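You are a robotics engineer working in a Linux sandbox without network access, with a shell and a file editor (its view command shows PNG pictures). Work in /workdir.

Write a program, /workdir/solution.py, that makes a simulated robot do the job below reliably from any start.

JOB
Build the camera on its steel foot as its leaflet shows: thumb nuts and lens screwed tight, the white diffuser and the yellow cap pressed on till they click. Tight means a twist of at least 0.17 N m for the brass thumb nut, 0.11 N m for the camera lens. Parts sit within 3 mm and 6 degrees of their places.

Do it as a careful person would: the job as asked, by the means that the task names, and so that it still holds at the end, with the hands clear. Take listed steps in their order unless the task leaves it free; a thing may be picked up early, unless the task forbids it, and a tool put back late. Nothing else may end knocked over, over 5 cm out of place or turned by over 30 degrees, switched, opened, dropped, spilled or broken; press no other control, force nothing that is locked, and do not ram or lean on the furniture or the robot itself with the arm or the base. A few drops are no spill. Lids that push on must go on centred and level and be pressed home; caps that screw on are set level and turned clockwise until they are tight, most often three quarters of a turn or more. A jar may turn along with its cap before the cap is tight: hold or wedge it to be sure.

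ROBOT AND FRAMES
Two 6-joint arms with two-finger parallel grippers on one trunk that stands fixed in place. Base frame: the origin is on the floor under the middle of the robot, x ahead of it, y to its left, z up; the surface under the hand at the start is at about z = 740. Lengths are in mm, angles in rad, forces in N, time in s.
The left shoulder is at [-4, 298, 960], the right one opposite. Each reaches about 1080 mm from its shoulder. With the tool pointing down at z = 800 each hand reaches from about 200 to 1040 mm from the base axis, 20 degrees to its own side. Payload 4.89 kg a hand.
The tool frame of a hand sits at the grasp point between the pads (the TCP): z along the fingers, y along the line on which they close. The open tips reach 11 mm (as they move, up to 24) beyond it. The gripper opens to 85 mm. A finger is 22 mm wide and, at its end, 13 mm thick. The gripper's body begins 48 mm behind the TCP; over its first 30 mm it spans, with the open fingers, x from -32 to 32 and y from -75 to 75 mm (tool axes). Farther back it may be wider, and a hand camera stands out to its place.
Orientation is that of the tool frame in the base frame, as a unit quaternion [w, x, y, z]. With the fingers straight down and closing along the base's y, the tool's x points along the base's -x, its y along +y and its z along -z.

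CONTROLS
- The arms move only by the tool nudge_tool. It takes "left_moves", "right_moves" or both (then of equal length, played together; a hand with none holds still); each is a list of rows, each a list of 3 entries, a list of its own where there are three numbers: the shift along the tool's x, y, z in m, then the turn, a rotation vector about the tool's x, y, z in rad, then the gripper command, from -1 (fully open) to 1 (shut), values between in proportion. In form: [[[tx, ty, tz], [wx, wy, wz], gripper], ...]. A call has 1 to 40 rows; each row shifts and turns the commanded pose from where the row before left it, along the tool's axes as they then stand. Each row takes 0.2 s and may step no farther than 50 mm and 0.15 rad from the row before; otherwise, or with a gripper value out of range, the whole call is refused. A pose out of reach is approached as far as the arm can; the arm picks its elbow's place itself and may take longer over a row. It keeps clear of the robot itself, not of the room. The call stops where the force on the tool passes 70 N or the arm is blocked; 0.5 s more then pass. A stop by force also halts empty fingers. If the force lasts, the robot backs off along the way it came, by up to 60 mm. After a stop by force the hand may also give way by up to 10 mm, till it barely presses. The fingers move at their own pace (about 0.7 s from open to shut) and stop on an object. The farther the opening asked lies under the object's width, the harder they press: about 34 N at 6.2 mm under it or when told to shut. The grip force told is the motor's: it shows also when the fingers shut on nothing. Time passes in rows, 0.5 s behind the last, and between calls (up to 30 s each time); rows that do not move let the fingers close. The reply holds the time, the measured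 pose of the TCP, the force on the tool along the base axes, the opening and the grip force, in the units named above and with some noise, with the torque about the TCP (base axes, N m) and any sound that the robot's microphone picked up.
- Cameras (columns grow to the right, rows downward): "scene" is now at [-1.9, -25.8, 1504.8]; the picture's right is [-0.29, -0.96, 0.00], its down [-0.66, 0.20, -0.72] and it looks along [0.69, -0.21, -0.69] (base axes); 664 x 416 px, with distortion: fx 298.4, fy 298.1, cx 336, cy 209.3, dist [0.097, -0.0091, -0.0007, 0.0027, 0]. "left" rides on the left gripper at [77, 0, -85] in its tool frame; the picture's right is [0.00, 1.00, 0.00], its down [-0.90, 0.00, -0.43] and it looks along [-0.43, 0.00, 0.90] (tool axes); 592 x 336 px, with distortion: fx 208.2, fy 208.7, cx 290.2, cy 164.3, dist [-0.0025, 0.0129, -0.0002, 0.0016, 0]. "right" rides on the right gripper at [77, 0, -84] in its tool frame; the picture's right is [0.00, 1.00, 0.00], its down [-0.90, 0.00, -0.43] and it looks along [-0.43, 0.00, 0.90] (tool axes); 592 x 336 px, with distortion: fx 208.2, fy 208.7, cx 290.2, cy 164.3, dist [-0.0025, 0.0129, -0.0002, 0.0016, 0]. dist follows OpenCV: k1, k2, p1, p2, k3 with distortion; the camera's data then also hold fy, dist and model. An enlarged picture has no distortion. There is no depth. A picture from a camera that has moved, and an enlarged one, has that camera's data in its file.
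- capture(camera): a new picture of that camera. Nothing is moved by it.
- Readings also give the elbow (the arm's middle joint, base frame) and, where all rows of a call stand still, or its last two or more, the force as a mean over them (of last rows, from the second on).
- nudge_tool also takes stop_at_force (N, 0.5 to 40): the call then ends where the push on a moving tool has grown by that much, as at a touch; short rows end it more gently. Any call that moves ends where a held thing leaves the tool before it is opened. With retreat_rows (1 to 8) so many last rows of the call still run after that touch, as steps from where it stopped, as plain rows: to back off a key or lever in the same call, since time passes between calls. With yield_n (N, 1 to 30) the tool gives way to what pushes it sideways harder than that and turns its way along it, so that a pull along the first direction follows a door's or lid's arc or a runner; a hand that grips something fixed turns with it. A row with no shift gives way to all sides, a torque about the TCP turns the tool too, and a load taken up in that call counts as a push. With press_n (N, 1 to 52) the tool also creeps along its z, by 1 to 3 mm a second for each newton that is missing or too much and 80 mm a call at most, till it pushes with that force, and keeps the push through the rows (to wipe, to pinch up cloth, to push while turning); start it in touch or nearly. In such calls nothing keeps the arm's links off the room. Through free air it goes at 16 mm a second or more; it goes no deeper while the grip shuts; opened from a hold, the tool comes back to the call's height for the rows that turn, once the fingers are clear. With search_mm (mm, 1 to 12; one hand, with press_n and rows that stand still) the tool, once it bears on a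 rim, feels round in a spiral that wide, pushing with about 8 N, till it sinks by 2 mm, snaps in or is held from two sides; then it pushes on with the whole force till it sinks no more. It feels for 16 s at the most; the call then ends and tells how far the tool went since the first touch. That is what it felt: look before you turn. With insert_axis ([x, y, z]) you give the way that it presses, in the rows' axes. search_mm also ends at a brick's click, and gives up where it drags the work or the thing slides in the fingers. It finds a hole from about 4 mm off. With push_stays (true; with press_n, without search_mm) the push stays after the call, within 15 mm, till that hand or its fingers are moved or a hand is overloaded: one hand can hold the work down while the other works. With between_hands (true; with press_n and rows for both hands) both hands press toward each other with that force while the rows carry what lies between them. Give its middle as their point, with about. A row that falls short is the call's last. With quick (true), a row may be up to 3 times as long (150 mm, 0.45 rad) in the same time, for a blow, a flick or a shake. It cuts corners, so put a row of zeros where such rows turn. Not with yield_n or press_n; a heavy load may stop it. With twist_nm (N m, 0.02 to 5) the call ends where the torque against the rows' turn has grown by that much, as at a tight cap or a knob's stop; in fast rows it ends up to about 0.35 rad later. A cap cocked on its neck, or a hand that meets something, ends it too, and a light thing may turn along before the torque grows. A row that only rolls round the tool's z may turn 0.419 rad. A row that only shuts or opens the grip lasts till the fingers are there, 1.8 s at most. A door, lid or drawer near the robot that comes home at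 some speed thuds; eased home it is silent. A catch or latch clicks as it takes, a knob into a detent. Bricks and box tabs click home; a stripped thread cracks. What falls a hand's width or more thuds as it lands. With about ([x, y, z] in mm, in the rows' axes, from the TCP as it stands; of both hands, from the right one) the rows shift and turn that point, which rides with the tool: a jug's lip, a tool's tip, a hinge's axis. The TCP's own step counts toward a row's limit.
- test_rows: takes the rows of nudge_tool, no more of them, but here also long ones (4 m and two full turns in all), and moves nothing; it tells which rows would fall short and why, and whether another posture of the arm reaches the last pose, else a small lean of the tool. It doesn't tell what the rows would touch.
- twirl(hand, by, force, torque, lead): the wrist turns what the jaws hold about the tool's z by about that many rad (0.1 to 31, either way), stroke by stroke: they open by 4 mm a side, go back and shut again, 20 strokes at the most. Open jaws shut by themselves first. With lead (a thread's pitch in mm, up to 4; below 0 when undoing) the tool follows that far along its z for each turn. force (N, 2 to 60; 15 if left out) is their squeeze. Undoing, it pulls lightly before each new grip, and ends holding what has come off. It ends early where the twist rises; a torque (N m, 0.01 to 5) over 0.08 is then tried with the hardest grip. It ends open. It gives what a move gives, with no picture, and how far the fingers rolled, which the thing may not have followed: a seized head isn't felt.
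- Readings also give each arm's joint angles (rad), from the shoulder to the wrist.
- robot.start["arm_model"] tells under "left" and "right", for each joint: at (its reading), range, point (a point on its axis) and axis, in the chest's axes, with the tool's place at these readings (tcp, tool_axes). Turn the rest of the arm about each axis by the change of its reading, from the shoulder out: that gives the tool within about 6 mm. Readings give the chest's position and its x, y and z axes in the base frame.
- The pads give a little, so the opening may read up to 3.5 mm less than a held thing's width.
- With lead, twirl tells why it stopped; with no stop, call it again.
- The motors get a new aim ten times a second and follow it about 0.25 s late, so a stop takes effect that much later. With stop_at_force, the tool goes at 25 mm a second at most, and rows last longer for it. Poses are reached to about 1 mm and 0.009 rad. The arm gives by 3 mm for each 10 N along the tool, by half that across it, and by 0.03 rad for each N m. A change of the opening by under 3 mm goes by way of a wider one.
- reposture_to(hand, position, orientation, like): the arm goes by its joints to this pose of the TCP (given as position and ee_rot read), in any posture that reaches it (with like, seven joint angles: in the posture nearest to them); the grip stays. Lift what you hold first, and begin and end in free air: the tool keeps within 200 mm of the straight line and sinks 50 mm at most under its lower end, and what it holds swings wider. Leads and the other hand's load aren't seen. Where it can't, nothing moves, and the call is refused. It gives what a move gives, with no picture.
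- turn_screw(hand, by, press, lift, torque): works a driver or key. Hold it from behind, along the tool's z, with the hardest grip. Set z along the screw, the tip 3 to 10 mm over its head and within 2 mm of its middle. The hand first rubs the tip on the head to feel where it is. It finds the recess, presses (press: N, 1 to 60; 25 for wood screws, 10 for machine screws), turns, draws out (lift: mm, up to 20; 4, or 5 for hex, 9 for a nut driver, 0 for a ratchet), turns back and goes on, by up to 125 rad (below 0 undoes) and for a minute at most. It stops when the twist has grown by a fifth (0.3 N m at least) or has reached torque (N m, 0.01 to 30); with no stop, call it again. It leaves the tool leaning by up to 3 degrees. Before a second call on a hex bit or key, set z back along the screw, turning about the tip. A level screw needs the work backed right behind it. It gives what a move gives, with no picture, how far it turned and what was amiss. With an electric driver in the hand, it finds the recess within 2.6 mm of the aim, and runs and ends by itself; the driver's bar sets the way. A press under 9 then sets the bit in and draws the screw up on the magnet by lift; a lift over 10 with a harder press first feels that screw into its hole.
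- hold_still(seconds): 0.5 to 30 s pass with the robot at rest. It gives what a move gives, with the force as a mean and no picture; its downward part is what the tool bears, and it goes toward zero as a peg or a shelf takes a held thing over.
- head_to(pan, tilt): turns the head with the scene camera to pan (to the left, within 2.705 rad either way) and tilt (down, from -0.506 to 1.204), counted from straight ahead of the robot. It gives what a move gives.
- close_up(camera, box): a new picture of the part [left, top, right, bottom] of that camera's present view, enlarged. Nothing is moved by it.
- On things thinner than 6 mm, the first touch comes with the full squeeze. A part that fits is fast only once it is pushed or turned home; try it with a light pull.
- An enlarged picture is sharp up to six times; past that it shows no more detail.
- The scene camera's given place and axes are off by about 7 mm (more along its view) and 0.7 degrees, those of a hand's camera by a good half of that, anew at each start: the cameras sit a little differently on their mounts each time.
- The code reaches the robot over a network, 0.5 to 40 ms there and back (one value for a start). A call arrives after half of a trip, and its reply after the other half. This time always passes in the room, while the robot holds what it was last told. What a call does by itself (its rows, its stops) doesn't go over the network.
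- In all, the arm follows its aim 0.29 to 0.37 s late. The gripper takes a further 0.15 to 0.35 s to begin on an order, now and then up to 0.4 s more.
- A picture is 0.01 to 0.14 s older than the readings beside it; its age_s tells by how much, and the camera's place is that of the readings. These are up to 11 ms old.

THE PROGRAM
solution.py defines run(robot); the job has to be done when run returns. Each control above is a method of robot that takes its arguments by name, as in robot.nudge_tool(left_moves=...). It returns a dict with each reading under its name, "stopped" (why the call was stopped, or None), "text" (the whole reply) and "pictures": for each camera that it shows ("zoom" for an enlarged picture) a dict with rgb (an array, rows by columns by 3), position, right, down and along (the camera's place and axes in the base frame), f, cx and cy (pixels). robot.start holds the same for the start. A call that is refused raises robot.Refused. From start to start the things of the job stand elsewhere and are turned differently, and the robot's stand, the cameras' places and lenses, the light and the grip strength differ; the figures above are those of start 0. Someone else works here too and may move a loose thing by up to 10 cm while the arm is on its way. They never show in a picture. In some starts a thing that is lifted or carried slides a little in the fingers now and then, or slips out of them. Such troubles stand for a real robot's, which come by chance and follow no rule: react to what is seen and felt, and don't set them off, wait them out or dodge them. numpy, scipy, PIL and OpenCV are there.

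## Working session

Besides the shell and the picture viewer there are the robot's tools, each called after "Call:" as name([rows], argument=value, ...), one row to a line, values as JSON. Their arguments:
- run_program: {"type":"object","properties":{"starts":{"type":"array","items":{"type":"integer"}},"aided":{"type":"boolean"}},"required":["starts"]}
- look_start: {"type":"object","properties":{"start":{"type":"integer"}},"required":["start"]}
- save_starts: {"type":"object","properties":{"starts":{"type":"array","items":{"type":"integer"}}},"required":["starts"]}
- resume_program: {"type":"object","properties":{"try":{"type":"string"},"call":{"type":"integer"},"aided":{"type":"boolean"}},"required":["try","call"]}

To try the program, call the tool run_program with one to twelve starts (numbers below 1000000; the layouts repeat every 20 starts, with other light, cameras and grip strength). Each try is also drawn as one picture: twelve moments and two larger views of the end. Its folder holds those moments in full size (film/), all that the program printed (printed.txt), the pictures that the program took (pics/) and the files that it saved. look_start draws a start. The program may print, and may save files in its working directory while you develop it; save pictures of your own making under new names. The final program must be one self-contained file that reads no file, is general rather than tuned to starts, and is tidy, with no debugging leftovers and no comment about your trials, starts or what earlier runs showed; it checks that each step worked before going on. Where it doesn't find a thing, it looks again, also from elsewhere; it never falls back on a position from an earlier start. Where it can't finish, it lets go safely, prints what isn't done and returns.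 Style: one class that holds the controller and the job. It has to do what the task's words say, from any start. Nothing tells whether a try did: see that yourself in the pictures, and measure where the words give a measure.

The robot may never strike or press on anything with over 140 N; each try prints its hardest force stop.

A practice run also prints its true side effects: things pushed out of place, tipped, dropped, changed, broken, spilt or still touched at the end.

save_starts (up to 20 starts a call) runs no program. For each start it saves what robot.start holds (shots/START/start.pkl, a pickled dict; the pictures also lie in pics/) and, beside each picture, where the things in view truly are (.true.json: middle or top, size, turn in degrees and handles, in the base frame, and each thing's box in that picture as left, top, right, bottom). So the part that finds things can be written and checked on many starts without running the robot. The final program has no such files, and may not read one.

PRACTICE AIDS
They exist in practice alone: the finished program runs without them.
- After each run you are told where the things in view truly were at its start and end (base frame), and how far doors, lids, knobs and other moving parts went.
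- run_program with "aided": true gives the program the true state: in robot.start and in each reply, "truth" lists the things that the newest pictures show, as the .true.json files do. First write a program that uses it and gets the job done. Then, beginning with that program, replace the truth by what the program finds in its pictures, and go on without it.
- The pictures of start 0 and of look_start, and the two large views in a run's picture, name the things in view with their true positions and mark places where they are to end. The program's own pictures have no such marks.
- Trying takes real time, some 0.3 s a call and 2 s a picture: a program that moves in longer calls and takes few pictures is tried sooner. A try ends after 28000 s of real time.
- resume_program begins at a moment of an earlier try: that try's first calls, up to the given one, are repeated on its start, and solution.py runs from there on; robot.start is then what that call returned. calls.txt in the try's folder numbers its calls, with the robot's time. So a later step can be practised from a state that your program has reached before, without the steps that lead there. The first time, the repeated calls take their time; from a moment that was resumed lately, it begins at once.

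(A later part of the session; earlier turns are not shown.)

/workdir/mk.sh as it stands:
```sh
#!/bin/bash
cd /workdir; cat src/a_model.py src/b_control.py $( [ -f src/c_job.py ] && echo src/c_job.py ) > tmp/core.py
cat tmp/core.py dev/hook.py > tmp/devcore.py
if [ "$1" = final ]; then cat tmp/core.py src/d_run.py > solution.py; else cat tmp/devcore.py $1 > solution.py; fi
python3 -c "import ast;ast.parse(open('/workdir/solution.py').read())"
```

```bash
cd /workdir; for d in runs/033*; do echo $d; grep -n "INJECT\|check_load(\|locate_stack\|SLIP\|put(\|set_aside" $d/trace.txt | cut -c1-130 | head -60; done; ls -la --time-style=full-iso runs/033*/printed.txt
```

```text
runs/033_start41
1:c25 locate_stack() -> None
10:c38 set_aside() -> None
16:c50 INJECT sink gap 24.1
18:c52 SLIP at [855.2, -143.1, 852.1] t118 stopped in row 8 (ri
20:c53 put(step:processor board) -> False
24:c62 set_aside() -> None
32:c75 set_aside() -> None
40:c89 check_load() -> True F[0.3, 0.4, -0.6] gap 23.9 held [ 780.8  -157.04   79.3 ]
43:c99 check_load() -> True F[1.1, -1.9, 0.7] gap 23.9 held [ 779.13 -156.3    55.8 ]
47:c101 put(step:processor board) -> True
56:c117 INJECT sink gap 12.0
58:c119 check_load() -> True F[-0.4, 0.4, 0.4] gap 12.0 held [ 752.42 -129.9    72.63]
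62:c127 check_load() -> True F[0.0, -0.1, 0.5] gap 12.0 held [ 753.01 -131.73   20.43] STOP
64:c129 check_load() -> True F[0.0, -2.3, 1.1] gap 12.0 held [ 753.25 -131.55   20.43] STOP
66:c131 check_load() -> True F[1.5, -0.4, 1.1] gap 12.0 held [ 753.17 -131.45   20.23] STOP
69:c132 put(step:spacer) -> True
81:c148 check_load() -> True F[0.5, 0.0, -0.3] gap 11.2 held [ 806.29 -180.55   73.16]
83:c157 check_load() -> True F[-0.5, -0.3, 1.6] gap 11.2 held [ 806.12 -180.63   67.86] STOP
84:c160 check_load() -> True F[2.1, -0.9, 1.3] gap 11.2 held [ 806.63 -182.28   64.76]
87:c163 check_load() -> True F[0.5, 0.7, 0.4] gap 11.2 held [ 807.32 -181.92   20.15] STOP
89:c165 check_load() -> True F[-0.1, 0.8, 0.5] gap 11.2 held [ 807.58 -182.28   20.15] STOP
91:c167 check_load() -> True F[0.9, 0.0, 1.1] gap 11.2 held [ 807.54 -182.32   20.16] STOP
94:c168 put(step:spacer) -> True
103:c184 INJECT sink gap 24.2
105:c186 check_load() -> True F[0.0, -0.7, -0.1] gap 24.2 held [ 779.78 -156.36   74.78]
110:c196 put(step:sensor board) -> True
119:c212 INJECT sink gap 55.9
121:c214 check_load() -> True F[-0.1, 0.7, -1.4] gap 55.9 held [ 778.96 -154.7    64.23]
126:c225 put(step:housing) -> True
136:c242 check_load() -> True F[0.0, -0.1, -0.2] gap 22.9 held [ 751.57 -129.61   77.5 ]
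140:c246 put(step:thumb nut) -> True
156:c281 set_aside() -> None
164:c294 check_load() -> True F[0.2, -0.7, -0.4] gap 24.7 held [ 807.72 -178.74   86.8 ]
169:c300 put(step:thumb nut) -> True
183:c333 INJECT sink gap 19.3
186:c336 check_load() -> True F[-0.4, -0.2, -0.6] gap 19.3 held [ 779.09 -154.88   81.55]
191:c347 put(step:colour filter) -> True
201:c364 set_aside() -> None
206:c376 INJECT sink gap 29.7
208:c378 check_load() -> True F[-0.4, 1.0, -0.3] gap 29.7 held [ 780.31 -156.87   75.15]
211:c386 check_load() -> True F[0.2, 0.2, 0.2] gap 29.7 held [ 778.04 -155.72   63.35] STOP
212:c391 check_load() -> True F[-0.2, 0.0, 2.3] gap 29.7 held [ 778.28 -155.93   63.05]
216:c396 put(step:lens) -> True
231:c426 set_aside() -> None
239:c439 check_load() -> True F[0.6, 0.4, -0.6] gap 41.7 held [ 778.5  -155.69  135.5 ]
244:c449 put(step:focus ring) -> True
252:c465 INJECT sink gap 57.4
255:c468 check_load() -> True F[0.0, -0.3, -0.4] gap 57.4 held [ 779.18 -156.23  125.85]
260:c477 put(step:light ring) -> True
271:c495 check_load() -> True F[-0.8, 0.3, -0.7] gap 58.0 held [ 779.66 -155.31  136.9 ]
277:c503 put(step:diffuser) -> True
288:c521 check_load() -> True F[-0.3, -0.9, 0.0] gap 37.0 held [ 779.21 -157.24  135.5 ]
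293:c527 put(step:dust cap) -> True
runs/033_start47
1:c25 locate_stack() -> None
10:c38 set_aside() -> None
16:c51 INJECT sink gap 24.1
19:c54 check_load() -> True F[0.4, 0.2, 0.6] gap 24.1 held [ 750.56 -236.64   73.5 ]
24:c62 put(step:processor board) -> True
34:c78 INJECT sink gap 11.9
37:c81 check_load() -> True F[0.0, 0.2, -0.4] gap 11.9 held [ 724.3  -262.09   72.78]
42:c91 put(step:spacer) -> True
54:c107 check_load() -> True F[0.2, 0.3, -1.7] gap 12.0 held [ 776.43 -211.9    80.  ]
59:c114 put(step:spacer) -> True
67:c132 INJECT sink gap 23.7
70:c135 check_load() -> True F[0.6, -0.4, -0.1] gap 23.7 held [ 749.25 -237.53   76.22]
74:c146 check_load() -> True F[-0.4, 0.0, 1.0] gap 23.7 held [ 749.95 -237.34   37.92] STOP
76:c148 check_load() -> True F[-0.1, 0.8, 1.8] gap 23.7 held [ 749.95 -237.34   37.92] STOP
78:c150 check_load() -> True F[0.1, 0.9, 0.3] gap 23.7 held [ 750.05 -237.34   37.92] STOP
80:c152 check_load() -> True F[0.2, -0.4, 1.8] gap 23.7 held [ 750.16 -237.42   37.92] STOP
84:c155 check_load() -> True F[0.4, 0.2, -0.8] gap 23.7 held [ 749.17 -238.18   79.72]
88:c166 check_load() -> True F[0.8, 0.1, 0.9] gap 23.7 held [ 749.93 -237.     38.02] STOP
90:c168 check_load() -> True F[-0.3, -0.5, 1.9] gap 23.7 held [ 749.93 -237.     38.02] STOP
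92:c170 check_load() -> True F[0.3, -1.3, 0.2] gap 23.7 held [ 750.06 -237.17   38.02] STOP
94:c172 check_load() -> True F[0.3, 0.5, 0.4] gap 23.7 held [ 750.16 -237.08   38.02] STOP
98:c175 check_load() -> True F[0.3, 0.0, -0.1] gap 23.7 held [ 749.51 -237.15   79.52]
103:c181 put(step:sensor board) -> True
112:c199 INJECT sink gap 56.2
114:c201 check_load() -> True F[0.1, -0.1, -1.1] gap 56.2 held [ 750.72 -236.56   63.72]
117:c209 check_load() -> True F[0.6, -1.1, -2.5] gap 56.2 held [ 750.03 -236.22   25.12] STOP
120:c214 put(step:housing) -> True
131:c230 check_load() -> True F[0.1, -0.4, -0.9] gap 24.8 held [ 723.69 -262.25   79.6 ]
135:c234 put(step:thumb nut) -> True
151:c268 set_aside() -> None
158:c280 check_load() -> True F[1.3, 1.2, 0.2] gap 24.8 held [ 776.9  -211.11   84.4 ]
163:c286 put(step:thumb nut) -> True
176:c322 INJECT sink gap 19.6
179:c325 check_load() -> True F[-0.2, -0.4, 0.1] gap 19.6 held [ 750.25 -237.29   81.82]
184:c336 put(step:colour filter) -> True
193:c353 INJECT sink gap 30.2
195:c355 check_load() -> True F[0.7, 1.0, -0.7] gap 29.7 held [ 750.55 -236.81   72.64]
198:c361 check_load() -> True F[0.4, 0.2, 0.5] gap 29.7 held [ 749.89 -234.82   63.44] STOP
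199:c366 check_load() -> True F[0.5, 0.0, 0.5] gap 29.7 held [ 749.98 -235.04   63.44]
203:c370 put(step:lens) -> True
217:c397 set_aside() -> None
224:c409 check_load() -> True F[0.3, 1.1, -0.4] gap 42.3 held [ 748.84 -236.26  135.  ]
229:c415 put(step:focus ring) -> True
238:c431 INJECT sink gap 56.7
241:c434 check_load() -> True F[0.7, -0.9, -0.6] gap 56.7 held [ 750.08 -236.69  127.86]
246:c441 put(step:light ring) -> True
256:c457 check_load() -> True F[0.3, 0.6, -0.4] gap 55.7 held [ 749.38 -235.71  136.6 ]
262:c466 put(step:diffuser) -> True
272:c483 set_aside() -> None
279:c495 check_load() -> True F[-0.5, -0.3, -0.2] gap 36.8 held [ 749.17 -235.08  136.6 ]
283:c503 put(step:dust cap) -> True
runs/033_start53
1:c25 locate_stack() -> None
10:c38 set_aside() -> None
16:c52 INJECT sink gap 24.0
19:c55 check_load() -> True F[-0.5, -0.3, -0.3] gap 24.0 held [582.89 393.11  74.86]
21:c59 check_load() -> True F[-1.0, 0.0, 1.1] gap 24.0 held [586.71 391.24  64.86] STOP
23:c62 check_load() -> True F[-0.2, 0.1, 0.0] gap 24.0 held [586.04 391.07  55.77] STOP
27:c64 put(step:processor board) -> True
38:c83 set_aside() -> None
44:c95 INJECT sink gap 11.1
47:c98 check_load() -> True F[0.3, 0.3, 0.6] gap 11.1 held [589.09 355.7   65.54]
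52:c103 put(step:spacer) -> True
63:c120 check_load() -> True F[0.3, 0.1, 0.8] gap 11.6 held [586.58 428.08  80.2 ]
68:c130 put(step:spacer) -> True
77:c147 INJECT sink gap 23.9
80:c150 check_load() -> True F[0.2, 0.2, -0.4] gap 23.9 held [586.52 392.67  73.4 ]
82:c159 check_load() -> True F[-0.7, -0.9, 0.3] gap 23.9 held [586.3  392.37  65.4 ] STOP
84:c162 check_load() -> True F[-0.7, -0.1, -0.7] gap 23.9 held [585.94 392.39  57.2 ] STOP
88:c164 put(step:sensor board) -> True
96:c180 INJECT sink gap 56.0
98:c182 check_load() -> True F[0.3, 0.1, -1.5] gap 56.0 held [585.03 393.44  62.74]
99:c189 locate_stack() -> None
101:c191 check_load() -> True F[0.4, 0.4, -2.3] gap 56.0 held [586.75 393.09  79.94]
106:c202 put(step:housing) -> True
117:c220 set_aside() -> None
125:c234 check_load() -> True F[-0.2, 0.4, 0.5] gap 23.4 held [587.61 355.13  79.  ]
129:c243 put(step:thumb nut) -> True
145:c281 set_aside() -> None
153:c293 check_load() -> True F[0.0, -0.7, -0.7] gap 23.3 held [585.7 431.1  83.9]
158:c299 put(step:thumb nut) -> True
172:c327 INJECT sink gap 19.1
175:c330 check_load() -> True F[-0.8, 0.1, -1.0] gap 19.1 held [582.78 391.83  79.84]
180:c341 put(step:colour filter) -> True
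191:c359 set_aside() -> None
197:c371 INJECT sink gap 30.0
199:c373 check_load() -> True F[0.8, -0.3, -0.3] gap 30.0 held [584.04 389.65  77.29]
202:c383 check_load() -> True F[-0.3, 0.7, 0.3] gap 30.0 held [584.4  392.05  62.19]
203:c387 check_load() -> True F[-0.2, 0.5, 1.0] gap 30.0 held [584.49 392.11  60.29]
206:c388 put(step:lens) -> True
221:c418 set_aside() -> None
229:c430 check_load() -> True F[-1.2, -0.6, 0.0] gap 40.9 held [584.56 391.   135.3 ]
234:c437 put(step:focus ring) -> True
245:c455 set_aside() -> None
251:c469 INJECT sink gap 57.6
254:c472 check_load() -> True F[-0.4, -0.6, -0.4] gap 57.6 held [582.69 391.62 131.54]
259:c482 put(step:light ring) -> True
270:c499 check_load() -> True F[-1.1, -0.6, 0.6] gap 56.1 held [583.71 391.1  135.7 ]
276:c507 put(step:diffuser) -> True
287:c525 check_load() -> True F[-0.5, -0.5, 0.3] gap 36.8 held [584.66 392.09 135.3 ]
291:c534 put(step:dust cap) -> True
-rw-r--r-- 1 agent agent 69 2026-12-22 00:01:19.003404013 +0000 runs/033_start41/printed.txt
-rw-r--r-- 1 agent agent 21 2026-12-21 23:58:45.083398708 +0000 runs/033_start47/printed.txt
-rw-r--r-- 1 agent agent 21 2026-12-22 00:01:35.115404568 +0000 runs/033_start53/printed.txt
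```

```bash
cd /workdir; ./mk.sh final; python3 -m pyflakes solution.py 2>&1 | head; python3 - <<'E'
import ast,re,collections
s=open('/workdir/solution.py').read(); t=ast.parse(s)
names=collections.Counter(re.findall(r'[A-Za-z_]\w*',s))
for n in ast.walk(t):
    if isinstance(n,ast.FunctionDef):
        if names[n.name]<2: print('unused def',n.name)
        used={x.id for x in ast.walk(n) if isinstance(x,ast.Name) and isinstance(x.ctx,ast.Load)}
        for a in n.args.args:
            if a.arg not in used and a.arg!='self': print('unused arg',n.name,a.arg)
        st={x.id for x in ast.walk(n) if isinstance(x,ast.Name) and isinstance(x.ctx,ast.Store)}
        for v in st-used-{'_'}: print('unused var',n.name,v)
for n in t.body:
    if isinstance(n,ast.Assign):
        for x in ast.walk(n.targets[0]):
            if isinstance(x,ast.Name) and names[x.id]<2: print('unused const',x.id)
    if isinstance(n,(ast.Import,ast.ImportFrom)):
        for a in n.names:
            if names[a.asname or a.name]<2: print('unused import',a.name)
print('long',[i+1 for i,l in enumerate(s.split('\n')) if len(l)>120]); print(len(s.split('\n')))
print([l for l in s.split('\n') if '#' in l])
print([l.strip() for l in s.split('\n') if re.search(r'print\(|open\(|pickle|truth|sleep',l)])
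E
sed -n 350,554p src/a_model.py
```

```text
python3.13: No module named pyflakes
unused def run
unused def __init__
long []
2174
["# The kit's bay, measured from the table's edge at the yellow tape: u to the back, v to the left.", '# Beside the bay: a wiring panel, its leads, and a window sill. UNSEEN fills it till it is surveyed.', '# ---------------------------------------------------------------- geometry', '# ---------------------------------------------------------------- pictures', '    # ------------------------------------------------------------ the arm', '    # ------------------------------------------------------------ looking', '    # ------------------------------------------------------------ keeping track of loose parts', '    # ------------------------------------------------------------ keeping track of the camera', '    # ------------------------------------------------------------ picking', '    # ------------------------------------------------------------ standing up what has fallen', '    # ------------------------------------------------------------ making room for the work', '    # ------------------------------------------------------------ building']
["print(f'The {item.part.name} slipped out of the fingers.')", "print('The camera is built.')", 'print(f\'Stopped: {trouble}. Not fitted: {", ".join(step.part.name for step in left)}.\')']
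            found.append(np.c_[a + np.outer(share, b - a),
                               np.tile(np.r_[(b - a) / length, weight], (len(share), 1))])

    for s in part.solids + part.under:
        high, low = (0.5, 1) if eye[2] < 0 else (1, 0.5 if s.z0 == 0 else 0.3)
        high = high if s.z1 > 0 else float(eye[2] < 0)
        if s.half is None:
            circle(s.r - 0.1, s.z1 - 0.1, s.x, high)
            if s.z1 - s.z0 > 1:
                circle(s.r - 0.1, s.z0 + 0.3, s.x, low)
            if s.bore and not any(upper.z0 == s.z1 and upper.bore == s.bore for upper in part.solids):
                circle(s.bore, s.z1 - 0.1, s.x, high)
            towards = np.arctan2(eye[1], eye[0] - s.x)
            spread = np.arccos(min(1.0, s.r / np.hypot(eye[1], eye[0] - s.x)))
            for angle in (towards - spread, towards + spread):
                x, y = s.x + s.r * np.cos(angle), s.r * np.sin(angle)
                line(np.array([x, y, s.z0]), np.array([x, y, s.z1]), 1)
        else:
            weight = 1 if s.tinted else 0.3
            top, bottom = rim(s, s.z1 - 0.1), rim(s, s.z0 + 0.2)
            for i in range(4):
                line(top[i - 1], top[i], high * weight)
                if s.z1 > 0:
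                    line(bottom[i - 1], bottom[i], low * weight)
                    line(bottom[i], top[i], 0.7 * weight)
    for r, z, x in part.marks:
        circle(r, z, x, 1)
    found = np.vstack(found)
    return found[:, :3], found[:, 3:6], found[:, 6]


def hidden(points, eye, bodies):
    """Which points the bodies (solids, pose, margin) hide from the eye."""
    rays = eye - points
    lengths = np.linalg.norm(rays, axis=1, keepdims=True)
    steps = np.r_[np.arange(0, 8, 0.8), np.arange(8, min(170, lengths.min() - 15), 1.6)]
    marched = points[:, None] + (rays / lengths)[:, None] * steps[:, None]
    result = np.zeros(len(points), bool)
    for solids, pose, margin in bodies:
        x, y, z = np.moveaxis(unapply(pose, marched), -1, 0)
        for s in solids:
            inside = (z > s.z0 - margin) & (z < s.z1 + margin)
            if s.half is None:
                square = (x - s.x) ** 2 + y ** 2
                inside &= square < (s.r + margin) ** 2
                if s.bore:
                    inside &= square > (s.bore - margin) ** 2
            else:
                inside &= (abs(x - s.x) < s.half[0] + margin) & (abs(y - s.y) < s.half[1] + margin)
            result |= inside.any(1)
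    return result


def behind_balls(points, eye, centres, radii):
    """Which points some balls hide from the eye."""
    rays = (points - eye) / np.linalg.norm(points - eye, axis=1, keepdims=True)
    return (np.linalg.norm(np.cross(rays[:, None], centres - eye), axis=2) < radii).any(1)


# ---------------------------------------------------------------- pictures

def make_view(picture):
    """A picture without distortion and colour cast, with its camera's pose."""
    rgb, f, cx, cy = picture['rgb'], picture['f'], picture['cx'], picture['cy']
    if picture.get('dist') is not None:
        ideal = np.array([[f, 0, cx], [0, f, cy], [0, 0, 1]])
        real = np.array([[f, 0, cx], [0, picture['fy'], cy], [0, 0, 1]])
        rgb = cv2.undistort(rgb, real, np.array(picture['dist'], float), None, ideal)
    rgb = rgb.astype(np.float32)
    some = rgb[::4, ::4].reshape(-1, 3)
    grey = some[(np.ptp(some, axis=1) < 0.25 * some.max(1)) & (some.max(1) > 45)]
    if len(grey) > 300:
        rgb /= np.median(grey / grey.mean(1, keepdims=True), axis=0)
    pose = pose_at(picture['position'])
    pose[:3, :3] = Rotation.from_matrix(
        np.array([picture['right'], picture['down'], picture['along']]).T).as_matrix()
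    red, green, blue = np.moveaxis(np.sqrt(rgb + 4), -1, 0)
    tones = np.dstack([(red + green + blue) / 3, red - green, (red + green) / 2 - blue])
    return Record(rgb=rgb, tones=tones, pose=pose, told=pose, f=f, centre=np.array([cx, cy]),
                  size=np.array(rgb.shape[1::-1]), hand=[], tints={})


def project(view, points):
    local = unapply(view.pose, points)
    return view.f * local[..., :2] / np.maximum(local[..., 2:], 1.0) + view.centre


def ray_through(view, pixel):
    return view.pose[:3, :3] @ np.r_[(np.asarray(pixel) - view.centre) / view.f, 1]


def on_level(view, pixel, z):
    """Where the ray through a pixel meets the level z."""
    ray = ray_through(view, pixel)
    return view.pose[:3, 3] + ray * (z - view.pose[2, 3]) / min(ray[2], -0.02)


def sample(image, pixels):
    return cv2.remap(image, pixels.astype(np.float32), None, cv2.INTER_LINEAR)


def in_picture(view, pixels, border=3):
    return ((pixels > border) & (pixels < view.size - 1 - border)).all(-1)


def ramp(values, low, high):
    return np.clip((values - low) / (high - low), 0, 1)


def disc(radius):
    return cv2.getStructuringElement(cv2.MORPH_ELLIPSE, (2 * max(1, round(radius)) + 1,) * 2)


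def pixels_per_mm(view):
    """The scale of the table in the middle of a picture."""
    return view.f / unapply(view.pose, on_level(view, view.size / 2, TABLE))[2]


def tint_map(view, tint):
    """How well each pixel (0 to 1) agrees with a colour."""
    if tint not in view.tints:
        rgb = cv2.GaussianBlur(view.rgb, (0, 0), 0.7)
        red, green, blue = np.moveaxis(rgb / (rgb.max(2, keepdims=True) + 12), -1, 0)
        a, b = red - (green + blue) / 2, 0.866 * (green - blue)
        strength = np.hypot(a, b)
        if tint in HUES:
            hue, width = HUES[tint]
            off = abs(np.degrees(wrap(np.arctan2(b, a) - np.radians(hue))))
            match = ramp(off, 1.7 * width, width) * ramp(strength, 0.17, 0.34)
        elif tint == 'dotted':
            per_mm, light = pixels_per_mm(view), rgb[..., :2].mean(2) + 8
            dots = ramp(light / cv2.morphologyEx(light, cv2.MORPH_OPEN, disc(3.5 * per_mm)), 1.25, 1.6)
            match = cv2.dilate(dots * ramp(green - blue, 0.03, 0.1) * ramp(strength, 0.6, 0.45), disc(1.9 * per_mm))
        else:
            ratio = rgb.mean(2) / table_brightness(view, rgb.mean(2), strength < 0.2)
            match = ramp(ratio, *SHADES[tint]) * ramp(strength, 0.36, 0.24)
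            if tint == 'slate':
                match *= 0.5 + 0.5 * ramp(blue - green, 0, 0.04)
        view.tints[tint] = match.astype(np.float32)
    return view.tints[tint]


def table_brightness(view, brightness, grey):
    """The brightness of the bare table round each pixel."""
    typical = np.percentile(brightness[grey], 60) if grey.any() else brightness.mean()
    plain = np.where(grey & (brightness > 0.45 * typical), brightness, typical)
    shrink = min(1.0, max(view.pose[2, 3] - TABLE, 100) / view.f / 4)
    small = cv2.resize(plain, None, fx=shrink, fy=shrink, interpolation=cv2.INTER_AREA)
    small = cv2.medianBlur(np.clip(small, 1, 255).astype(np.uint8), 27)
    return cv2.resize(cv2.blur(small.astype(np.float32), (5, 5)), brightness.shape[::-1])


def paint(canvas, pixels, value):
    outline = cv2.convexHull(np.round(np.clip(pixels, -2000, 3000) * 8).astype(np.int32))
    cv2.fillConvexPoly(canvas, outline, value, shift=3)
    return canvas


def stencil(view, part, pose, corner, scale, shape):
    """A part's image in a window: 1 where it has its colour, 2 where another, else 0."""
    canvas = np.zeros(shape, np.uint8)

    def pixels(points):
        return (project(view, apply(pose, points)) - corner) * scale

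    eye = unapply(pose, view.pose[:3, 3])[2]
    for s in sorted(part.solids, key=lambda s: s.z1 * eye):
        paint(canvas, pixels(hull_points([s])), 1 if s.tinted else 2)
        if s.bore and eye > s.z1:
            paint(canvas, pixels(rim(s, s.z1, s.bore)), 2)
    for r, z, x in part.marks:
        if eye > z:
            paint(canvas, pixels(rim(tube(0.85 * r, z, z, x=x), z)), 2)
    bore = min(s.bore for s in part.solids)
    if bore > 10:
        ends = [paint(np.zeros(shape, np.uint8), pixels(rim(part.solids[0], z, bore)), 1)
                for z in (0, part.height)]
        canvas[(ends[0] & ends[1]) > 0] = 0
    return canvas


def slide_stencil(view, tint, known, part, pose, reach):
    """The best agreement of a part's image with a colour map near a pose, and its shift."""
    pixels = project(view, apply(pose, hull_points(part.solids)))
    per_mm = view.f / max(unapply(view.pose, apply(pose, part.middle))[2], 50)
    scale = min(1.0, 26 / (part.size * per_mm))
    band = 1 + max(2, round(min(0.35 * part.radius + 1, 6) * per_mm * scale))
    slack = int(reach * per_mm * scale) + 1
    corner = pixels.min(0) - (band + 1) / scale
    width, height = np.minimum(np.ptp(pixels, axis=0) * scale, 200).astype(int) + 2 * band + 3
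    drawn = stencil(view, part, pose, corner, scale, (height, width))
    inner, outer = drawn == 1, (cv2.dilate(drawn, disc(band)) > 0) & (cv2.dilate(drawn, disc(1)) == 0)
    warp = np.c_[np.eye(2) * scale, slack - corner * scale]
    size = (width + 2 * slack, height + 2 * slack)
    tint, known = cv2.warpAffine(tint, warp, size), cv2.warpAffine(known, warp, size)

    def total(image, mask):
        return cv2.matchTemplate(image, mask.astype(np.float32), cv2.TM_CCORR)

    within = total(tint * (0.45 + 0.55 * known), inner) / (inner.sum() + 1)
    around = total(tint * known, outer) / np.maximum(total(known, outer), 0.5 * outer.sum() + 1)
    _, best, _, place = cv2.minMaxLoc(within - around)
    return best, (np.array(place) - slack) / scale
```

```bash
cd /workdir; cp solution.py tmp/final_034.py; cp -r src src_v8; md5sum solution.py
```

```text
8002544b85aea12200a5fafbb9a5c730  solution.py
```

Call:
run_program(starts=[150,151,152,153,154,155,156,157,158,159,160,161])

```text
start 150: the program ran to its end; ended at 1148 s after 486 calls; force stops 0; side effects: none; picture: runs/034_start150/film.png
truly, at the start (base frame, mm): camera foot middle [754.0, -157.0, 773.0], turned 118.0 degrees; processor board middle [961.0, -149.0, 748.0], turned -138.0 degrees; brass spacer middle [632.0, -296.0, 749.0], turned 161.0 degrees; brass spacer middle [535.0, -379.0, 749.0], turned 154.0 degrees; sensor board middle [749.0, -374.0, 747.0], turned -49.0 degrees; camera housing middle [729.0, -518.0, 764.0], turned 107.0 degrees; colour filter middle [863.0, -399.0, 747.0], turned 102.0 degrees; focus ring middle [867.0, 3.0, 746.0], turned 118.0 degrees; light ring middle [1025.0, -246.0, 750.0], turned -174.0 degrees; brass thumb nut middle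 [968.0, -337.0, 747.0], turned 115.0 degrees; brass thumb nut middle [600.0, -262.0, 747.0], turned 146.0 degrees; camera lens middle [862.0, -106.0, 772.0], turned -31.0 degrees; diffuser ring middle [907.0, -278.0, 744.0], turned 46.0 degrees; dust cap middle [800.0, -309.0, 746.0], turned -157.0 degrees; blue lead middle [493.0, -439.0, 743.0]; blue plug middle [575.0, -497.0, 746.0], turned -135.0 degrees
truly, at the end (base frame, mm): camera foot middle [754.0, -157.0, 773.0], turned 118.0 degrees; processor board middle [754.0, -157.0, 765.0], turned -62.0 degrees; brass spacer middle [771.0, -190.0, 768.0], turned 158.0 degrees; brass spacer middle [737.0, -125.0, 768.0], turned 163.0 degrees; sensor board middle [754.0, -157.0, 784.0], turned -62.0 degrees; camera housing middle [754.0, -157.0, 778.0], turned 118.0 degrees; colour filter middle [754.0, -158.0, 804.0], turned 106.0 degrees; focus ring middle [755.0, -158.0, 827.0], turned 157.0 degrees; light ring middle [755.0, -158.0, 843.0], turned -176.0 degrees; brass thumb nut middle [737.0, -124.0, 804.0], turned 108.0 degrees; brass thumb nut middle [771.0, -190.0, 804.0], turned 108.0 degrees; camera lens middle [754.0, -157.0, 830.0], turned -27.0 degrees; diffuser ring middle [755.0, -158.0, 852.0], turned 43.0 degrees; dust cap middle [754.0, -157.0, 863.0], turned -160.0 degrees; blue lead middle [493.0, -439.0, 743.0]; camera leaflet middle [1030.0, -486.0, 873.0], turned -135.0 degrees
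The thumb nut slipped out of the fingers.
The thumb nut slipped out of the fingers.
The camera is built.

start 151: the program ran to its end; ended at 1178 s after 496 calls; force stops 0; side effects: none; picture: runs/034_start151/film.png
truly, at the start (base frame, mm): camera foot middle [561.0, 579.0, 773.0], turned 92.0 degrees; processor board middle [720.0, 541.0, 748.0], turned -12.0 degrees; brass spacer middle [582.0, 290.0, 749.0], turned 87.0 degrees; brass spacer middle [793.0, 269.0, 749.0], turned -51.0 degrees; sensor board middle [690.0, 167.0, 747.0], turned -157.0 degrees; camera housing middle [703.0, 348.0, 764.0], turned 59.0 degrees; colour filter middle [683.0, 256.0, 747.0], turned 67.0 degrees; focus ring middle [590.0, 400.0, 746.0], turned -166.0 degrees; light ring middle [838.0, 573.0, 750.0], turned -81.0 degrees; brass thumb nut middle [788.0, 370.0, 747.0], turned 7.0 degrees; brass thumb nut middle [743.0, 639.0, 747.0], turned -56.0 degrees; camera lens middle [699.0, 463.0, 772.0], turned 44.0 degrees; diffuser ring middle [867.0, 432.0, 744.0], turned 31.0 degrees; dust cap middle [875.0, 284.0, 746.0], turned 1.0 degrees; blue lead middle [610.0, 88.0, 743.0]; red lead middle [609.0, 8.0, 743.0]
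truly, at the end (base frame, mm): camera foot middle [592.0, 465.0, 773.0], turned 99.0 degrees; processor board middle [592.0, 464.0, 765.0], turned -81.0 degrees; brass spacer middle [598.0, 428.0, 768.0], turned 86.0 degrees; brass spacer middle [586.0, 501.0, 768.0], turned -60.0 degrees; camera housing middle [592.0, 464.0, 778.0], turned 99.0 degrees; colour filter middle [592.0, 465.0, 804.0], turned 65.0 degrees; focus ring middle [592.0, 464.0, 827.0], turned 164.0 degrees; light ring middle [592.0, 464.0, 843.0], turned -81.0 degrees; brass thumb nut middle [586.0, 501.0, 804.0], turned -24.0 degrees; brass thumb nut middle [598.0, 428.0, 804.0], turned -87.0 degrees; camera lens middle [592.0, 464.0, 830.0], turned 50.0 degrees; diffuser ring middle [592.0, 464.0, 852.0], turned 31.0 degrees; dust cap middle [592.0, 464.0, 863.0], turned 0.0 degrees; blue plug middle [708.0, 105.0, 746.0], turned -90.0 degrees; blue lead middle [610.0, 88.0, 743.0]
The camera is built.

start 152: the program ran to its end; ended at 1114 s after 451 calls; force stops 0; side effects: none; picture: runs/034_start152/film.png
truly, at the start (base frame, mm): camera foot middle [745.0, -271.0, 773.0], turned -135.0 degrees; processor board middle [985.0, -196.0, 748.0], turned -53.0 degrees; brass spacer middle [691.0, -208.0, 749.0], turned 105.0 degrees; brass spacer middle [735.0, -378.0, 749.0], turned 59.0 degrees; sensor board middle [821.0, -328.0, 747.0], turned -129.0 degrees; camera housing middle [637.0, -412.0, 764.0], turned -126.0 degrees; colour filter middle [959.0, -340.0, 747.0], turned 57.0 degrees; focus ring middle [770.0, -493.0, 746.0], turned 160.0 degrees; light ring middle [902.0, -410.0, 750.0], turned 94.0 degrees; brass thumb nut middle [895.0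, -120.0, 747.0], turned -38.0 degrees; brass thumb nut middle [571.0, -336.0, 747.0], turned 168.0 degrees; camera lens middle [851.0, -181.0, 772.0], turned 35.0 degrees; diffuser ring middle [903.0, -243.0, 744.0], turned 42.0 degrees; dust cap middle [495.0, -422.0, 746.0], turned 159.0 degrees; blue lead middle [493.0, -510.0, 743.0]; red lead middle [436.0, -566.0, 743.0]
truly, at the end (base frame, mm): camera foot middle [744.0, -269.0, 773.0], turned -142.0 degrees; processor board middle [743.0, -269.0, 765.0], turned -142.0 degrees; brass spacer middle [773.0, -246.0, 768.0], turned 93.0 degrees; brass spacer middle [715.0, -292.0, 768.0], turned 46.0 degrees; sensor board middle [744.0, -270.0, 784.0], turned -141.0 degrees; camera housing middle [744.0, -269.0, 778.0], turned -142.0 degrees; colour filter middle [744.0, -269.0, 804.0], turned 26.0 degrees; focus ring middle [744.0, -269.0, 827.0], turned -72.0 degrees; light ring middle [745.0, -269.0, 843.0], turned 93.0 degrees; brass thumb nut middle [715.0, -292.0, 804.0], turned -85.0 degrees; brass thumb nut middle [773.0, -246.0, 804.0], turned 131.0 degrees; camera lens middle [744.0, -269.0, 830.0], turned 30.0 degrees; diffuser ring middle [745.0, -269.0, 852.0], turned 40.0 degrees; dust cap middle [744.0, -269.0, 863.0], turned 157.0 degrees; blue plug middle [575.0, -567.0, 746.0], turned -135.0 degrees; blue lead middle [493.0, -510.0, 743.0]
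The camera is built.

start 153: the program ran to its end; ended at 1221 s after 542 calls; force stops 0; side effects: none; picture: runs/034_start153/film.png
truly, at the start (base frame, mm): camera foot middle [586.0, 392.0, 773.0], turned -87.0 degrees; processor board middle [683.0, 593.0, 748.0], turned 3.0 degrees; brass spacer middle [667.0, 535.0, 749.0], turned -100.0 degrees; brass spacer middle [821.0, 312.0, 749.0], turned 141.0 degrees; sensor board middle [720.0, 339.0, 747.0], turned -59.0 degrees; camera housing middle [723.0, 169.0, 764.0], turned -87.0 degrees; colour filter middle [622.0, 163.0, 747.0], turned -86.0 degrees; focus ring middle [881.0, 564.0, 746.0], turned 177.0 degrees; light ring middle [793.0, 543.0, 750.0], turned -84.0 degrees; brass thumb nut middle [506.0, 512.0, 747.0], turned -35.0 degrees; brass thumb nut middle [719.0, 507.0, 747.0], turned 162.0 degrees; camera lens middle [618.0, 514.0, 772.0], turned -3.0 degrees; diffuser ring middle [841.0, 417.0, 744.0], turned -45.0 degrees; dust cap middle [611.0, 284.0, 746.0], turned 116.0 degrees; blue lead middle [610.0, 38.0, 743.0]; red lead middle [609.0, -42.0, 743.0]
truly, at the end (base frame, mm): camera foot middle [584.0, 392.0, 773.0], turned -93.0 degrees; processor board middle [584.0, 391.0, 765.0], turned 87.0 degrees; brass spacer middle [586.0, 428.0, 768.0], turned -125.0 degrees; brass spacer middle [583.0, 355.0, 768.0], turned 138.0 degrees; sensor board middle [585.0, 391.0, 784.0], turned -93.0 degrees; camera housing middle [585.0, 392.0, 778.0], turned -93.0 degrees; colour filter middle [584.0, 392.0, 804.0], turned -118.0 degrees; focus ring middle [585.0, 392.0, 827.0], turned -138.0 degrees; light ring middle [585.0, 392.0, 843.0], turned -87.0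 degrees; brass thumb nut middle [586.0, 429.0, 804.0], turned -54.0 degrees; brass thumb nut middle [582.0, 355.0, 804.0], turned 124.0 degrees; camera lens middle [585.0, 392.0, 830.0], turned -2.0 degrees; diffuser ring middle [585.0, 392.0, 852.0], turned -48.0 degrees; dust cap middle [585.0, 392.0, 863.0], turned 113.0 degrees; blue lead middle [610.0, 38.0, 743.0]; blue plug middle [708.0, 55.0, 746.0], turned -90.0 degrees
The camera is built.

start 154: the program ran to its end; ended at 1224 s after 483 calls; force stops 0; side effects: none; picture: runs/034_start154/film.png
truly, at the start (base frame, mm): camera foot middle [819.0, -104.0, 773.0], turned -48.0 degrees; processor board middle [1035.0, -95.0, 748.0], turned -110.0 degrees; brass spacer middle [836.0, -406.0, 749.0], turned -31.0 degrees; brass spacer middle [741.0, -150.0, 749.0], turned 116.0 degrees; sensor board middle [946.0, 12.0, 747.0], turned 62.0 degrees; camera housing middle [651.0, -341.0, 764.0], turned 139.0 degrees; colour filter middle [785.0, -183.0, 747.0], turned 153.0 degrees; focus ring middle [912.0, -196.0, 746.0], turned -172.0 degrees; light ring middle [1041.0, -237.0, 750.0], turned -167.0 degrees; brass thumb nut middle [844.0, 34.0, 747.0], turned 66.0 degrees; brass thumb nut middle [859.0, -291.0, 747.0], turned -66.0 degrees; camera lens middle [788.0, -276.0, 772.0], turned -76.0 degrees; diffuser ring middle [966.0, -320.0, 744.0], turned -135.0 degrees; dust cap middle [732.0, -222.0, 746.0], turned -60.0 degrees; red lead middle [507.0, -425.0, 743.0]; red plug middle [589.0, -483.0, 746.0], turned -135.0 degrees
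truly, at the end (base frame, mm): camera foot middle [818.0, -104.0, 773.0], turned -48.0 degrees; processor board middle [819.0, -105.0, 765.0], turned 132.0 degrees; brass spacer middle [843.0, -132.0, 768.0], turned -29.0 degrees; brass spacer middle [794.0, -77.0, 768.0], turned 120.0 degrees; sensor board middle [818.0, -105.0, 784.0], turned 132.0 degrees; camera housing middle [819.0, -104.0, 778.0], turned 132.0 degrees; colour filter middle [819.0, -104.0, 804.0], turned 106.0 degrees; light ring middle [819.0, -105.0, 843.0], turned -124.0 degrees; brass thumb nut middle [794.0, -77.0, 804.0], turned 46.0 degrees; brass thumb nut middle [843.0, -132.0, 804.0], turned -100.0 degrees; camera lens middle [819.0, -104.0, 830.0], turned -69.0 degrees; diffuser ring middle [819.0, -105.0, 852.0], turned -133.0 degrees; dust cap middle [819.0, -104.0, 863.0], turned -58.0 degrees; blue plug middle [646.0, -426.0, 746.0], turned -135.0 degrees; blue lead middle [564.0, -369.0, 743.0]; camera leaflet middle [1088.0, -438.0, 873.0], turned -134.0 degrees
The camera is built.

start 155: the program ran to its end; ended at 1182 s after 472 calls; force stops 0; side effects: none; picture: runs/034_start155/film.png
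truly, at the start (base frame, mm): camera foot middle [828.0, -197.0, 773.0], turned 139.0 degrees; processor board middle [821.0, 1.0, 748.0], turned -133.0 degrees; brass spacer middle [747.0, -101.0, 749.0], turned -146.0 degrees; brass spacer middle [808.0, -433.0, 749.0], turned 146.0 degrees; sensor board middle [617.0, -340.0, 747.0], turned -111.0 degrees; camera housing middle [733.0, -482.0, 764.0], turned -4.0 degrees; colour filter middle [690.0, -150.0, 747.0], turned -58.0 degrees; focus ring middle [937.0, -240.0, 746.0], turned -45.0 degrees; light ring middle [1065.0, -248.0, 750.0], turned -135.0 degrees; brass thumb nut middle [688.0, -262.0, 747.0], turned -166.0 degrees; brass thumb nut middle [969.0, -89.0, 747.0], turned -107.0 degrees; camera lens middle [934.0, -141.0, 772.0], turned 176.0 degrees; diffuser ring middle [906.0, -318.0, 744.0], turned -128.0 degrees; dust cap middle [764.0, -285.0, 746.0], turned -127.0 degrees; red plug middle [519.0, -553.0, 746.0], turned -135.0 degrees; blue plug middle [550.0, -521.0, 746.0], turned -135.0 degrees
truly, at the end (base frame, mm): camera foot middle [826.0, -198.0, 773.0], turned 136.0 degrees; processor board middle [826.0, -198.0, 765.0], turned 136.0 degrees; brass spacer middle [800.0, -172.0, 768.0], turned 159.0 degrees; brass spacer middle [853.0, -224.0, 768.0], turned 101.0 degrees; sensor board middle [826.0, -197.0, 784.0], turned -44.0 degrees; camera housing middle [826.0, -198.0, 778.0], turned -44.0 degrees; colour filter middle [826.0, -198.0, 804.0], turned -63.0 degrees; focus ring middle [826.0, -198.0, 827.0], turned -49.0 degrees; light ring middle [826.0, -198.0, 843.0], turned 151.0 degrees; brass thumb nut middle [800.0, -172.0, 804.0], turned 172.0 degrees; brass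 thumb nut middle [853.0, -224.0, 804.0], turned 133.0 degrees; camera lens middle [826.0, -198.0, 830.0], turned -172.0 degrees; diffuser ring middle [826.0, -198.0, 852.0], turned -132.0 degrees; dust cap middle [826.0, -198.0, 863.0], turned -131.0 degrees; camera leaflet middle [1021.0, -495.0, 873.0], turned -135.0 degrees
The camera is built.

start 156: the program ran to its end; ended at 1314 s after 527 calls; force stops 0; side effects: none; picture: runs/034_start156/film.png
truly, at the start (base frame, mm): camera foot middle [820.0, -178.0, 773.0], turned -149.0 degrees; processor board middle [999.0, -118.0, 748.0], turned -148.0 degrees; brass spacer middle [786.0, -57.0, 749.0], turned 79.0 degrees; brass spacer middle [955.0, -229.0, 749.0], turned 5.0 degrees; sensor board middle [687.0, -255.0, 747.0], turned -101.0 degrees; camera housing middle [554.0, -318.0, 764.0], turned -68.0 degrees; colour filter middle [947.0, -327.0, 747.0], turned 155.0 degrees; focus ring middle [1059.0, -163.0, 746.0], turned -131.0 degrees; light ring middle [811.0, -406.0, 750.0], turned -28.0 degrees; brass thumb nut middle [861.0, 26.0, 747.0], turned 1.0 degrees; brass thumb nut middle [734.0, -326.0, 747.0], turned -28.0 degrees; camera lens middle [909.0, -89.0, 772.0], turned 19.0 degrees; diffuser ring middle [879.0, -291.0, 744.0], turned 99.0 degrees; dust cap middle [690.0, -442.0, 746.0], turned -64.0 degrees; blue lead middle [529.0, -404.0, 743.0]; red lead middle [472.0, -460.0, 743.0]
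truly, at the end (base frame, mm): camera foot middle [816.0, -180.0, 773.0], turned -153.0 degrees; processor board middle [816.0, -180.0, 765.0], turned -152.0 degrees; brass spacer middle [784.0, -197.0, 768.0], turned 76.0 degrees; sensor board middle [816.0, -180.0, 784.0], turned -153.0 degrees; camera housing middle [816.0, -179.0, 778.0], turned -153.0 degrees; focus ring middle [817.0, -179.0, 827.0], turned 177.0 degrees; light ring middle [816.0, -179.0, 843.0], turned -31.0 degrees; brass thumb nut middle [849.0, -163.0, 804.0], turned 5.0 degrees; brass thumb nut middle [783.0, -197.0, 804.0], turned -65.0 degrees; camera lens middle [816.0, -179.0, 830.0], turned 23.0 degrees; diffuser ring middle [816.0, -179.0, 852.0], turned 96.0 degrees; dust cap middle [816.0, -179.0, 863.0], turned -67.0 degrees; camera leaflet middle [1053.0, -457.0, 873.0], turned -133.0 degrees; blue plug middle [610.0, -461.0, 746.0], turned -135.0 degrees; blue lead middle [529.0, -404.0, 743.0]; blue plug middle [586.0, -486.0, 746.0], turned -135.0 degrees
The camera is built.

start 157: the program ran to its end; ended at 1166 s after 509 calls; force stops 0; side effects: none; picture: runs/034_start157/film.png
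truly, at the start (base frame, mm): camera foot middle [568.0, 485.0, 773.0], turned -90.0 degrees; processor board middle [689.0, 437.0, 748.0], turned 41.0 degrees; brass spacer middle [790.0, 453.0, 749.0], turned -46.0 degrees; brass spacer middle [488.0, 270.0, 749.0], turned 101.0 degrees; sensor board middle [682.0, 524.0, 747.0], turned -5.0 degrees; camera housing middle [626.0, 240.0, 764.0], turned -4.0 degrees; colour filter middle [661.0, 323.0, 747.0], turned -153.0 degrees; focus ring middle [754.0, 668.0, 746.0], turned -42.0 degrees; light ring middle [785.0, 559.0, 750.0], turned -94.0 degrees; brass thumb nut middle [528.0, 336.0, 747.0], turned -133.0 degrees; brass thumb nut middle [488.0, 465.0, 747.0], turned -77.0 degrees; camera lens middle [495.0, 709.0, 772.0], turned -6.0 degrees; diffuser ring middle [655.0, 642.0, 744.0], turned 62.0 degrees; dust cap middle [780.0, 367.0, 746.0], turned -81.0 degrees; red lead middle [559.0, 58.0, 743.0]; yellow lead middle [560.0, -22.0, 743.0]
truly, at the end (base frame, mm): camera foot middle [566.0, 485.0, 773.0], turned -96.0 degrees; processor board middle [566.0, 485.0, 765.0], turned 84.0 degrees; brass spacer middle [562.0, 449.0, 768.0], turned -53.0 degrees; brass spacer middle [570.0, 523.0, 768.0], turned 96.0 degrees; sensor board middle [566.0, 486.0, 784.0], turned -97.0 degrees; camera housing middle [566.0, 485.0, 778.0], turned -96.0 degrees; colour filter middle [565.0, 485.0, 804.0], turned -179.0 degrees; focus ring middle [566.0, 485.0, 827.0], turned 139.0 degrees; light ring middle [566.0, 485.0, 843.0], turned -90.0 degrees; brass thumb nut middle [562.0, 449.0, 804.0], turned -164.0 degrees; brass thumb nut middle [570.0, 522.0, 804.0], turned -157.0 degrees; camera lens middle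 [566.0, 485.0, 830.0], turned -16.0 degrees; diffuser ring middle [566.0, 485.0, 852.0], turned 47.0 degrees; dust cap middle [566.0, 485.0, 863.0], turned -77.0 degrees; camera leaflet middle [935.0, 430.0, 873.0], turned -89.0 degrees; blue plug middle [658.0, 155.0, 746.0], turned -90.0 degrees
The camera is built.

start 158: the program ran to its end; ended at 1218 s after 529 calls; force stops 0; side effects: none; picture: runs/034_start158/film.png
truly, at the start (base frame, mm): camera foot middle [631.0, 316.0, 773.0], turned 101.0 degrees; processor board middle [743.0, 517.0, 748.0], turned 77.0 degrees; brass spacer middle [644.0, 116.0, 749.0], turned 26.0 degrees; brass spacer middle [616.0, 199.0, 749.0], turned -74.0 degrees; sensor board middle [850.0, 515.0, 747.0], turned 14.0 degrees; camera housing middle [737.0, 101.0, 764.0], turned 22.0 degrees; colour filter middle [895.0, 259.0, 747.0], turned 97.0 degrees; focus ring middle [865.0, 365.0, 746.0], turned 145.0 degrees; light ring middle [643.0, 524.0, 750.0], turned -178.0 degrees; brass thumb nut middle [676.0, 182.0, 747.0], turned -76.0 degrees; brass thumb nut middle [806.0, 265.0, 747.0], turned -103.0 degrees; camera lens middle [545.0, 191.0, 772.0], turned 147.0 degrees; diffuser ring middle [781.0, 354.0, 744.0], turned 27.0 degrees; dust cap middle [797.0, 205.0, 746.0], turned 38.0 degrees; blue lead middle [610.0, -12.0, 743.0]; red lead middle [609.0, -92.0, 743.0]
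truly, at the end (base frame, mm): camera foot middle [630.0, 317.0, 773.0], turned 100.0 degrees; processor board middle [631.0, 317.0, 765.0], turned 100.0 degrees; brass spacer middle [624.0, 353.0, 768.0], turned 17.0 degrees; sensor board middle [630.0, 317.0, 784.0], turned -79.0 degrees; camera housing middle [630.0, 317.0, 778.0], turned 100.0 degrees; colour filter middle [631.0, 317.0, 804.0], turned 48.0 degrees; focus ring middle [631.0, 317.0, 827.0], turned 145.0 degrees; light ring middle [631.0, 317.0, 843.0], turned -177.0 degrees; brass thumb nut middle [637.0, 280.0, 804.0], turned -109.0 degrees; brass thumb nut middle [624.0, 353.0, 804.0], turned -105.0 degrees; camera lens middle [630.0, 317.0, 830.0], turned 154.0 degrees; diffuser ring middle [631.0, 317.0, 852.0], turned 27.0 degrees; dust cap middle [630.0, 317.0, 863.0], turned 38.0 degrees; blue plug middle [708.0, 5.0, 746.0], turned -90.0 degrees; blue lead middle [610.0, -12.0, 743.0]; blue plug middle [708.0, -29.0, 746.0], turned -90.0 degrees
The thumb nut slipped out of the fingers.
The camera is built.

start 159: the program ran to its end; ended at 1138 s after 498 calls; force stops 0; side effects: none; picture: runs/034_start159/film.png
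truly, at the start (base frame, mm): camera foot middle [524.0, 461.0, 773.0], turned 5.0 degrees; processor board middle [658.0, 611.0, 748.0], turned -86.0 degrees; brass spacer middle [479.0, 322.0, 749.0], turned -74.0 degrees; brass spacer middle [567.0, 372.0, 749.0], turned -39.0 degrees; sensor board middle [671.0, 501.0, 747.0], turned 91.0 degrees; camera housing middle [789.0, 266.0, 764.0], turned 39.0 degrees; colour filter middle [638.0, 278.0, 747.0], turned -162.0 degrees; focus ring middle [734.0, 642.0, 746.0], turned -71.0 degrees; light ring middle [792.0, 422.0, 750.0], turned 67.0 degrees; brass thumb nut middle [506.0, 570.0, 747.0], turned -86.0 degrees; brass thumb nut middle [533.0, 288.0, 747.0], turned -130.0 degrees; camera lens middle [564.0, 598.0, 772.0], turned 105.0 degrees; diffuser ring middle [818.0, 595.0, 744.0], turned -2.0 degrees; dust cap middle [632.0, 330.0, 746.0], turned -165.0 degrees; red lead middle [559.0, 8.0, 743.0]; blue lead middle [560.0, 88.0, 743.0]
truly, at the end (base frame, mm): camera foot middle [524.0, 461.0, 773.0], turned 5.0 degrees; processor board middle [523.0, 461.0, 765.0], turned -175.0 degrees; brass spacer middle [560.0, 464.0, 768.0], turned -70.0 degrees; brass spacer middle [487.0, 458.0, 768.0], turned -26.0 degrees; sensor board middle [523.0, 461.0, 784.0], turned 5.0 degrees; camera housing middle [523.0, 461.0, 778.0], turned 5.0 degrees; focus ring middle [524.0, 461.0, 827.0], turned -77.0 degrees; light ring middle [523.0, 462.0, 843.0], turned 73.0 degrees; brass thumb nut middle [560.0, 464.0, 804.0], turned -174.0 degrees; brass thumb nut middle [487.0, 458.0, 804.0], turned -156.0 degrees; camera lens middle [523.0, 461.0, 830.0], turned 104.0 degrees; diffuser ring middle [523.0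, 462.0, 852.0], turned 13.0 degrees; dust cap middle [523.0, 461.0, 863.0], turned -160.0 degrees; yellow lead middle [560.0, -72.0, 743.0]; blue lead middle [560.0, 88.0, 743.0]; blue plug middle [658.0, 105.0, 746.0], turned -90.0 degrees
The camera is built.

start 160: the program ran to its end; ended at 1122 s after 432 calls; force stops 0; side effects: none; picture: runs/034_start160/film.png
truly, at the start (base frame, mm): camera foot middle [806.0, -177.0, 773.0], turned -147.0 degrees; processor board middle [1054.0, -184.0, 748.0], turned 135.0 degrees; brass spacer middle [554.0, -286.0, 749.0], turned 6.0 degrees; brass spacer middle [565.0, -403.0, 749.0], turned 143.0 degrees; sensor board middle [874.0, -258.0, 747.0], turned -126.0 degrees; camera housing middle [700.0, -447.0, 764.0], turned 118.0 degrees; colour filter middle [591.0, -249.0, 747.0], turned 29.0 degrees; focus ring middle [941.0, -189.0, 746.0], turned 110.0 degrees; light ring middle [957.0, -298.0, 750.0], turned -163.0 degrees; brass thumb nut middle [843.0, -4.0, 747.0], turned -153.0 degrees; brass thumb nut middle [635.0, -345.0, 747.0], turned -130.0 degrees; camera lens middle [683.0, -281.0, 772.0], turned -165.0 degrees; diffuser ring middle [882.0, -398.0, 744.0], turned -125.0 degrees; dust cap middle [787.0, -356.0, 746.0], turned -13.0 degrees; blue lead middle [493.0, -439.0, 743.0]; blue plug middle [575.0, -497.0, 746.0], turned -135.0 degrees
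truly, at the end (base frame, mm): camera foot middle [806.0, -177.0, 773.0], turned -147.0 degrees; processor board middle [806.0, -176.0, 765.0], turned -147.0 degrees; brass spacer middle [837.0, -156.0, 768.0], turned 10.0 degrees; brass spacer middle [775.0, -196.0, 768.0], turned 145.0 degrees; sensor board middle [805.0, -177.0, 784.0], turned -148.0 degrees; camera housing middle [806.0, -176.0, 778.0], turned 33.0 degrees; colour filter middle [806.0, -176.0, 804.0], turned 31.0 degrees; focus ring middle [806.0, -177.0, 827.0], turned 114.0 degrees; light ring middle [806.0, -176.0, 843.0], turned -161.0 degrees; brass thumb nut middle [775.0, -197.0, 804.0], turned -157.0 degrees; brass thumb nut middle [837.0, -156.0, 804.0], turned -156.0 degrees; camera lens middle [806.0, -176.0, 830.0], turned -161.0 degrees; diffuser ring middle [806.0, -176.0, 852.0], turned -122.0 degrees; dust cap middle [806.0, -176.0, 863.0], turned -10.0 degrees; camera leaflet middle [1038.0, -473.0, 873.0], turned -136.0 degrees; blue plug middle [575.0, -497.0, 746.0], turned -135.0 degrees
The camera is built.

start 161: the program ran to its end; ended at 1333 s after 541 calls; force stops 0; side effects: none; picture: runs/034_start161/film.png
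truly, at the start (base frame, mm): camera foot middle [780.0, -156.0, 773.0], turned 137.0 degrees; processor board middle [941.0, -178.0, 748.0], turned -48.0 degrees; brass spacer middle [803.0, -80.0, 749.0], turned -88.0 degrees; brass spacer middle [732.0, -442.0, 749.0], turned -44.0 degrees; sensor board middle [858.0, -241.0, 747.0], turned -131.0 degrees; camera housing middle [724.0, -331.0, 764.0], turned 91.0 degrees; colour filter middle [603.0, -291.0, 747.0], turned 180.0 degrees; focus ring middle [1024.0, -281.0, 746.0], turned -106.0 degrees; light ring middle [676.0, -223.0, 750.0], turned 66.0 degrees; brass thumb nut middle [901.0, -66.0, 747.0], turned 160.0 degrees; brass thumb nut middle [995.0, -87.0, 747.0], turned 22.0 degrees; camera lens middle [916.0, 19.0, 772.0], turned -8.0 degrees; diffuser ring middle [813.0, -429.0, 744.0], turned 96.0 degrees; dust cap middle [928.0, -357.0, 746.0], turned -162.0 degrees; practice panel middle [577.0, -679.0, 807.0], turned -135.0 degrees; red plug middle [529.0, -543.0, 746.0], turned -135.0 degrees
truly, at the end (base frame, mm): camera foot middle [779.0, -156.0, 773.0], turned 136.0 degrees; processor board middle [779.0, -156.0, 765.0], turned -44.0 degrees; brass spacer middle [753.0, -130.0, 768.0], turned -141.0 degrees; brass spacer middle [805.0, -181.0, 768.0], turned -34.0 degrees; sensor board middle [779.0, -156.0, 784.0], turned -44.0 degrees; camera housing middle [778.0, -156.0, 778.0], turned 136.0 degrees; colour filter middle [778.0, -155.0, 804.0], turned 154.0 degrees; light ring middle [778.0, -156.0, 843.0], turned 63.0 degrees; brass thumb nut middle [752.0, -130.0, 804.0], turned -177.0 degrees; brass thumb nut middle [805.0, -181.0, 804.0], turned -58.0 degrees; camera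 lens middle [778.0, -156.0, 830.0], turned 14.0 degrees; diffuser ring middle [778.0, -156.0, 852.0], turned 92.0 degrees; dust cap middle [778.0, -156.0, 863.0], turned -167.0 degrees; blue plug middle [611.0, -461.0, 746.0], turned -135.0 degrees; blue lead middle [529.0, -404.0, 743.0]; camera leaflet middle [1060.0, -463.0, 873.0], turned -137.0 degrees
The camera is built.
```

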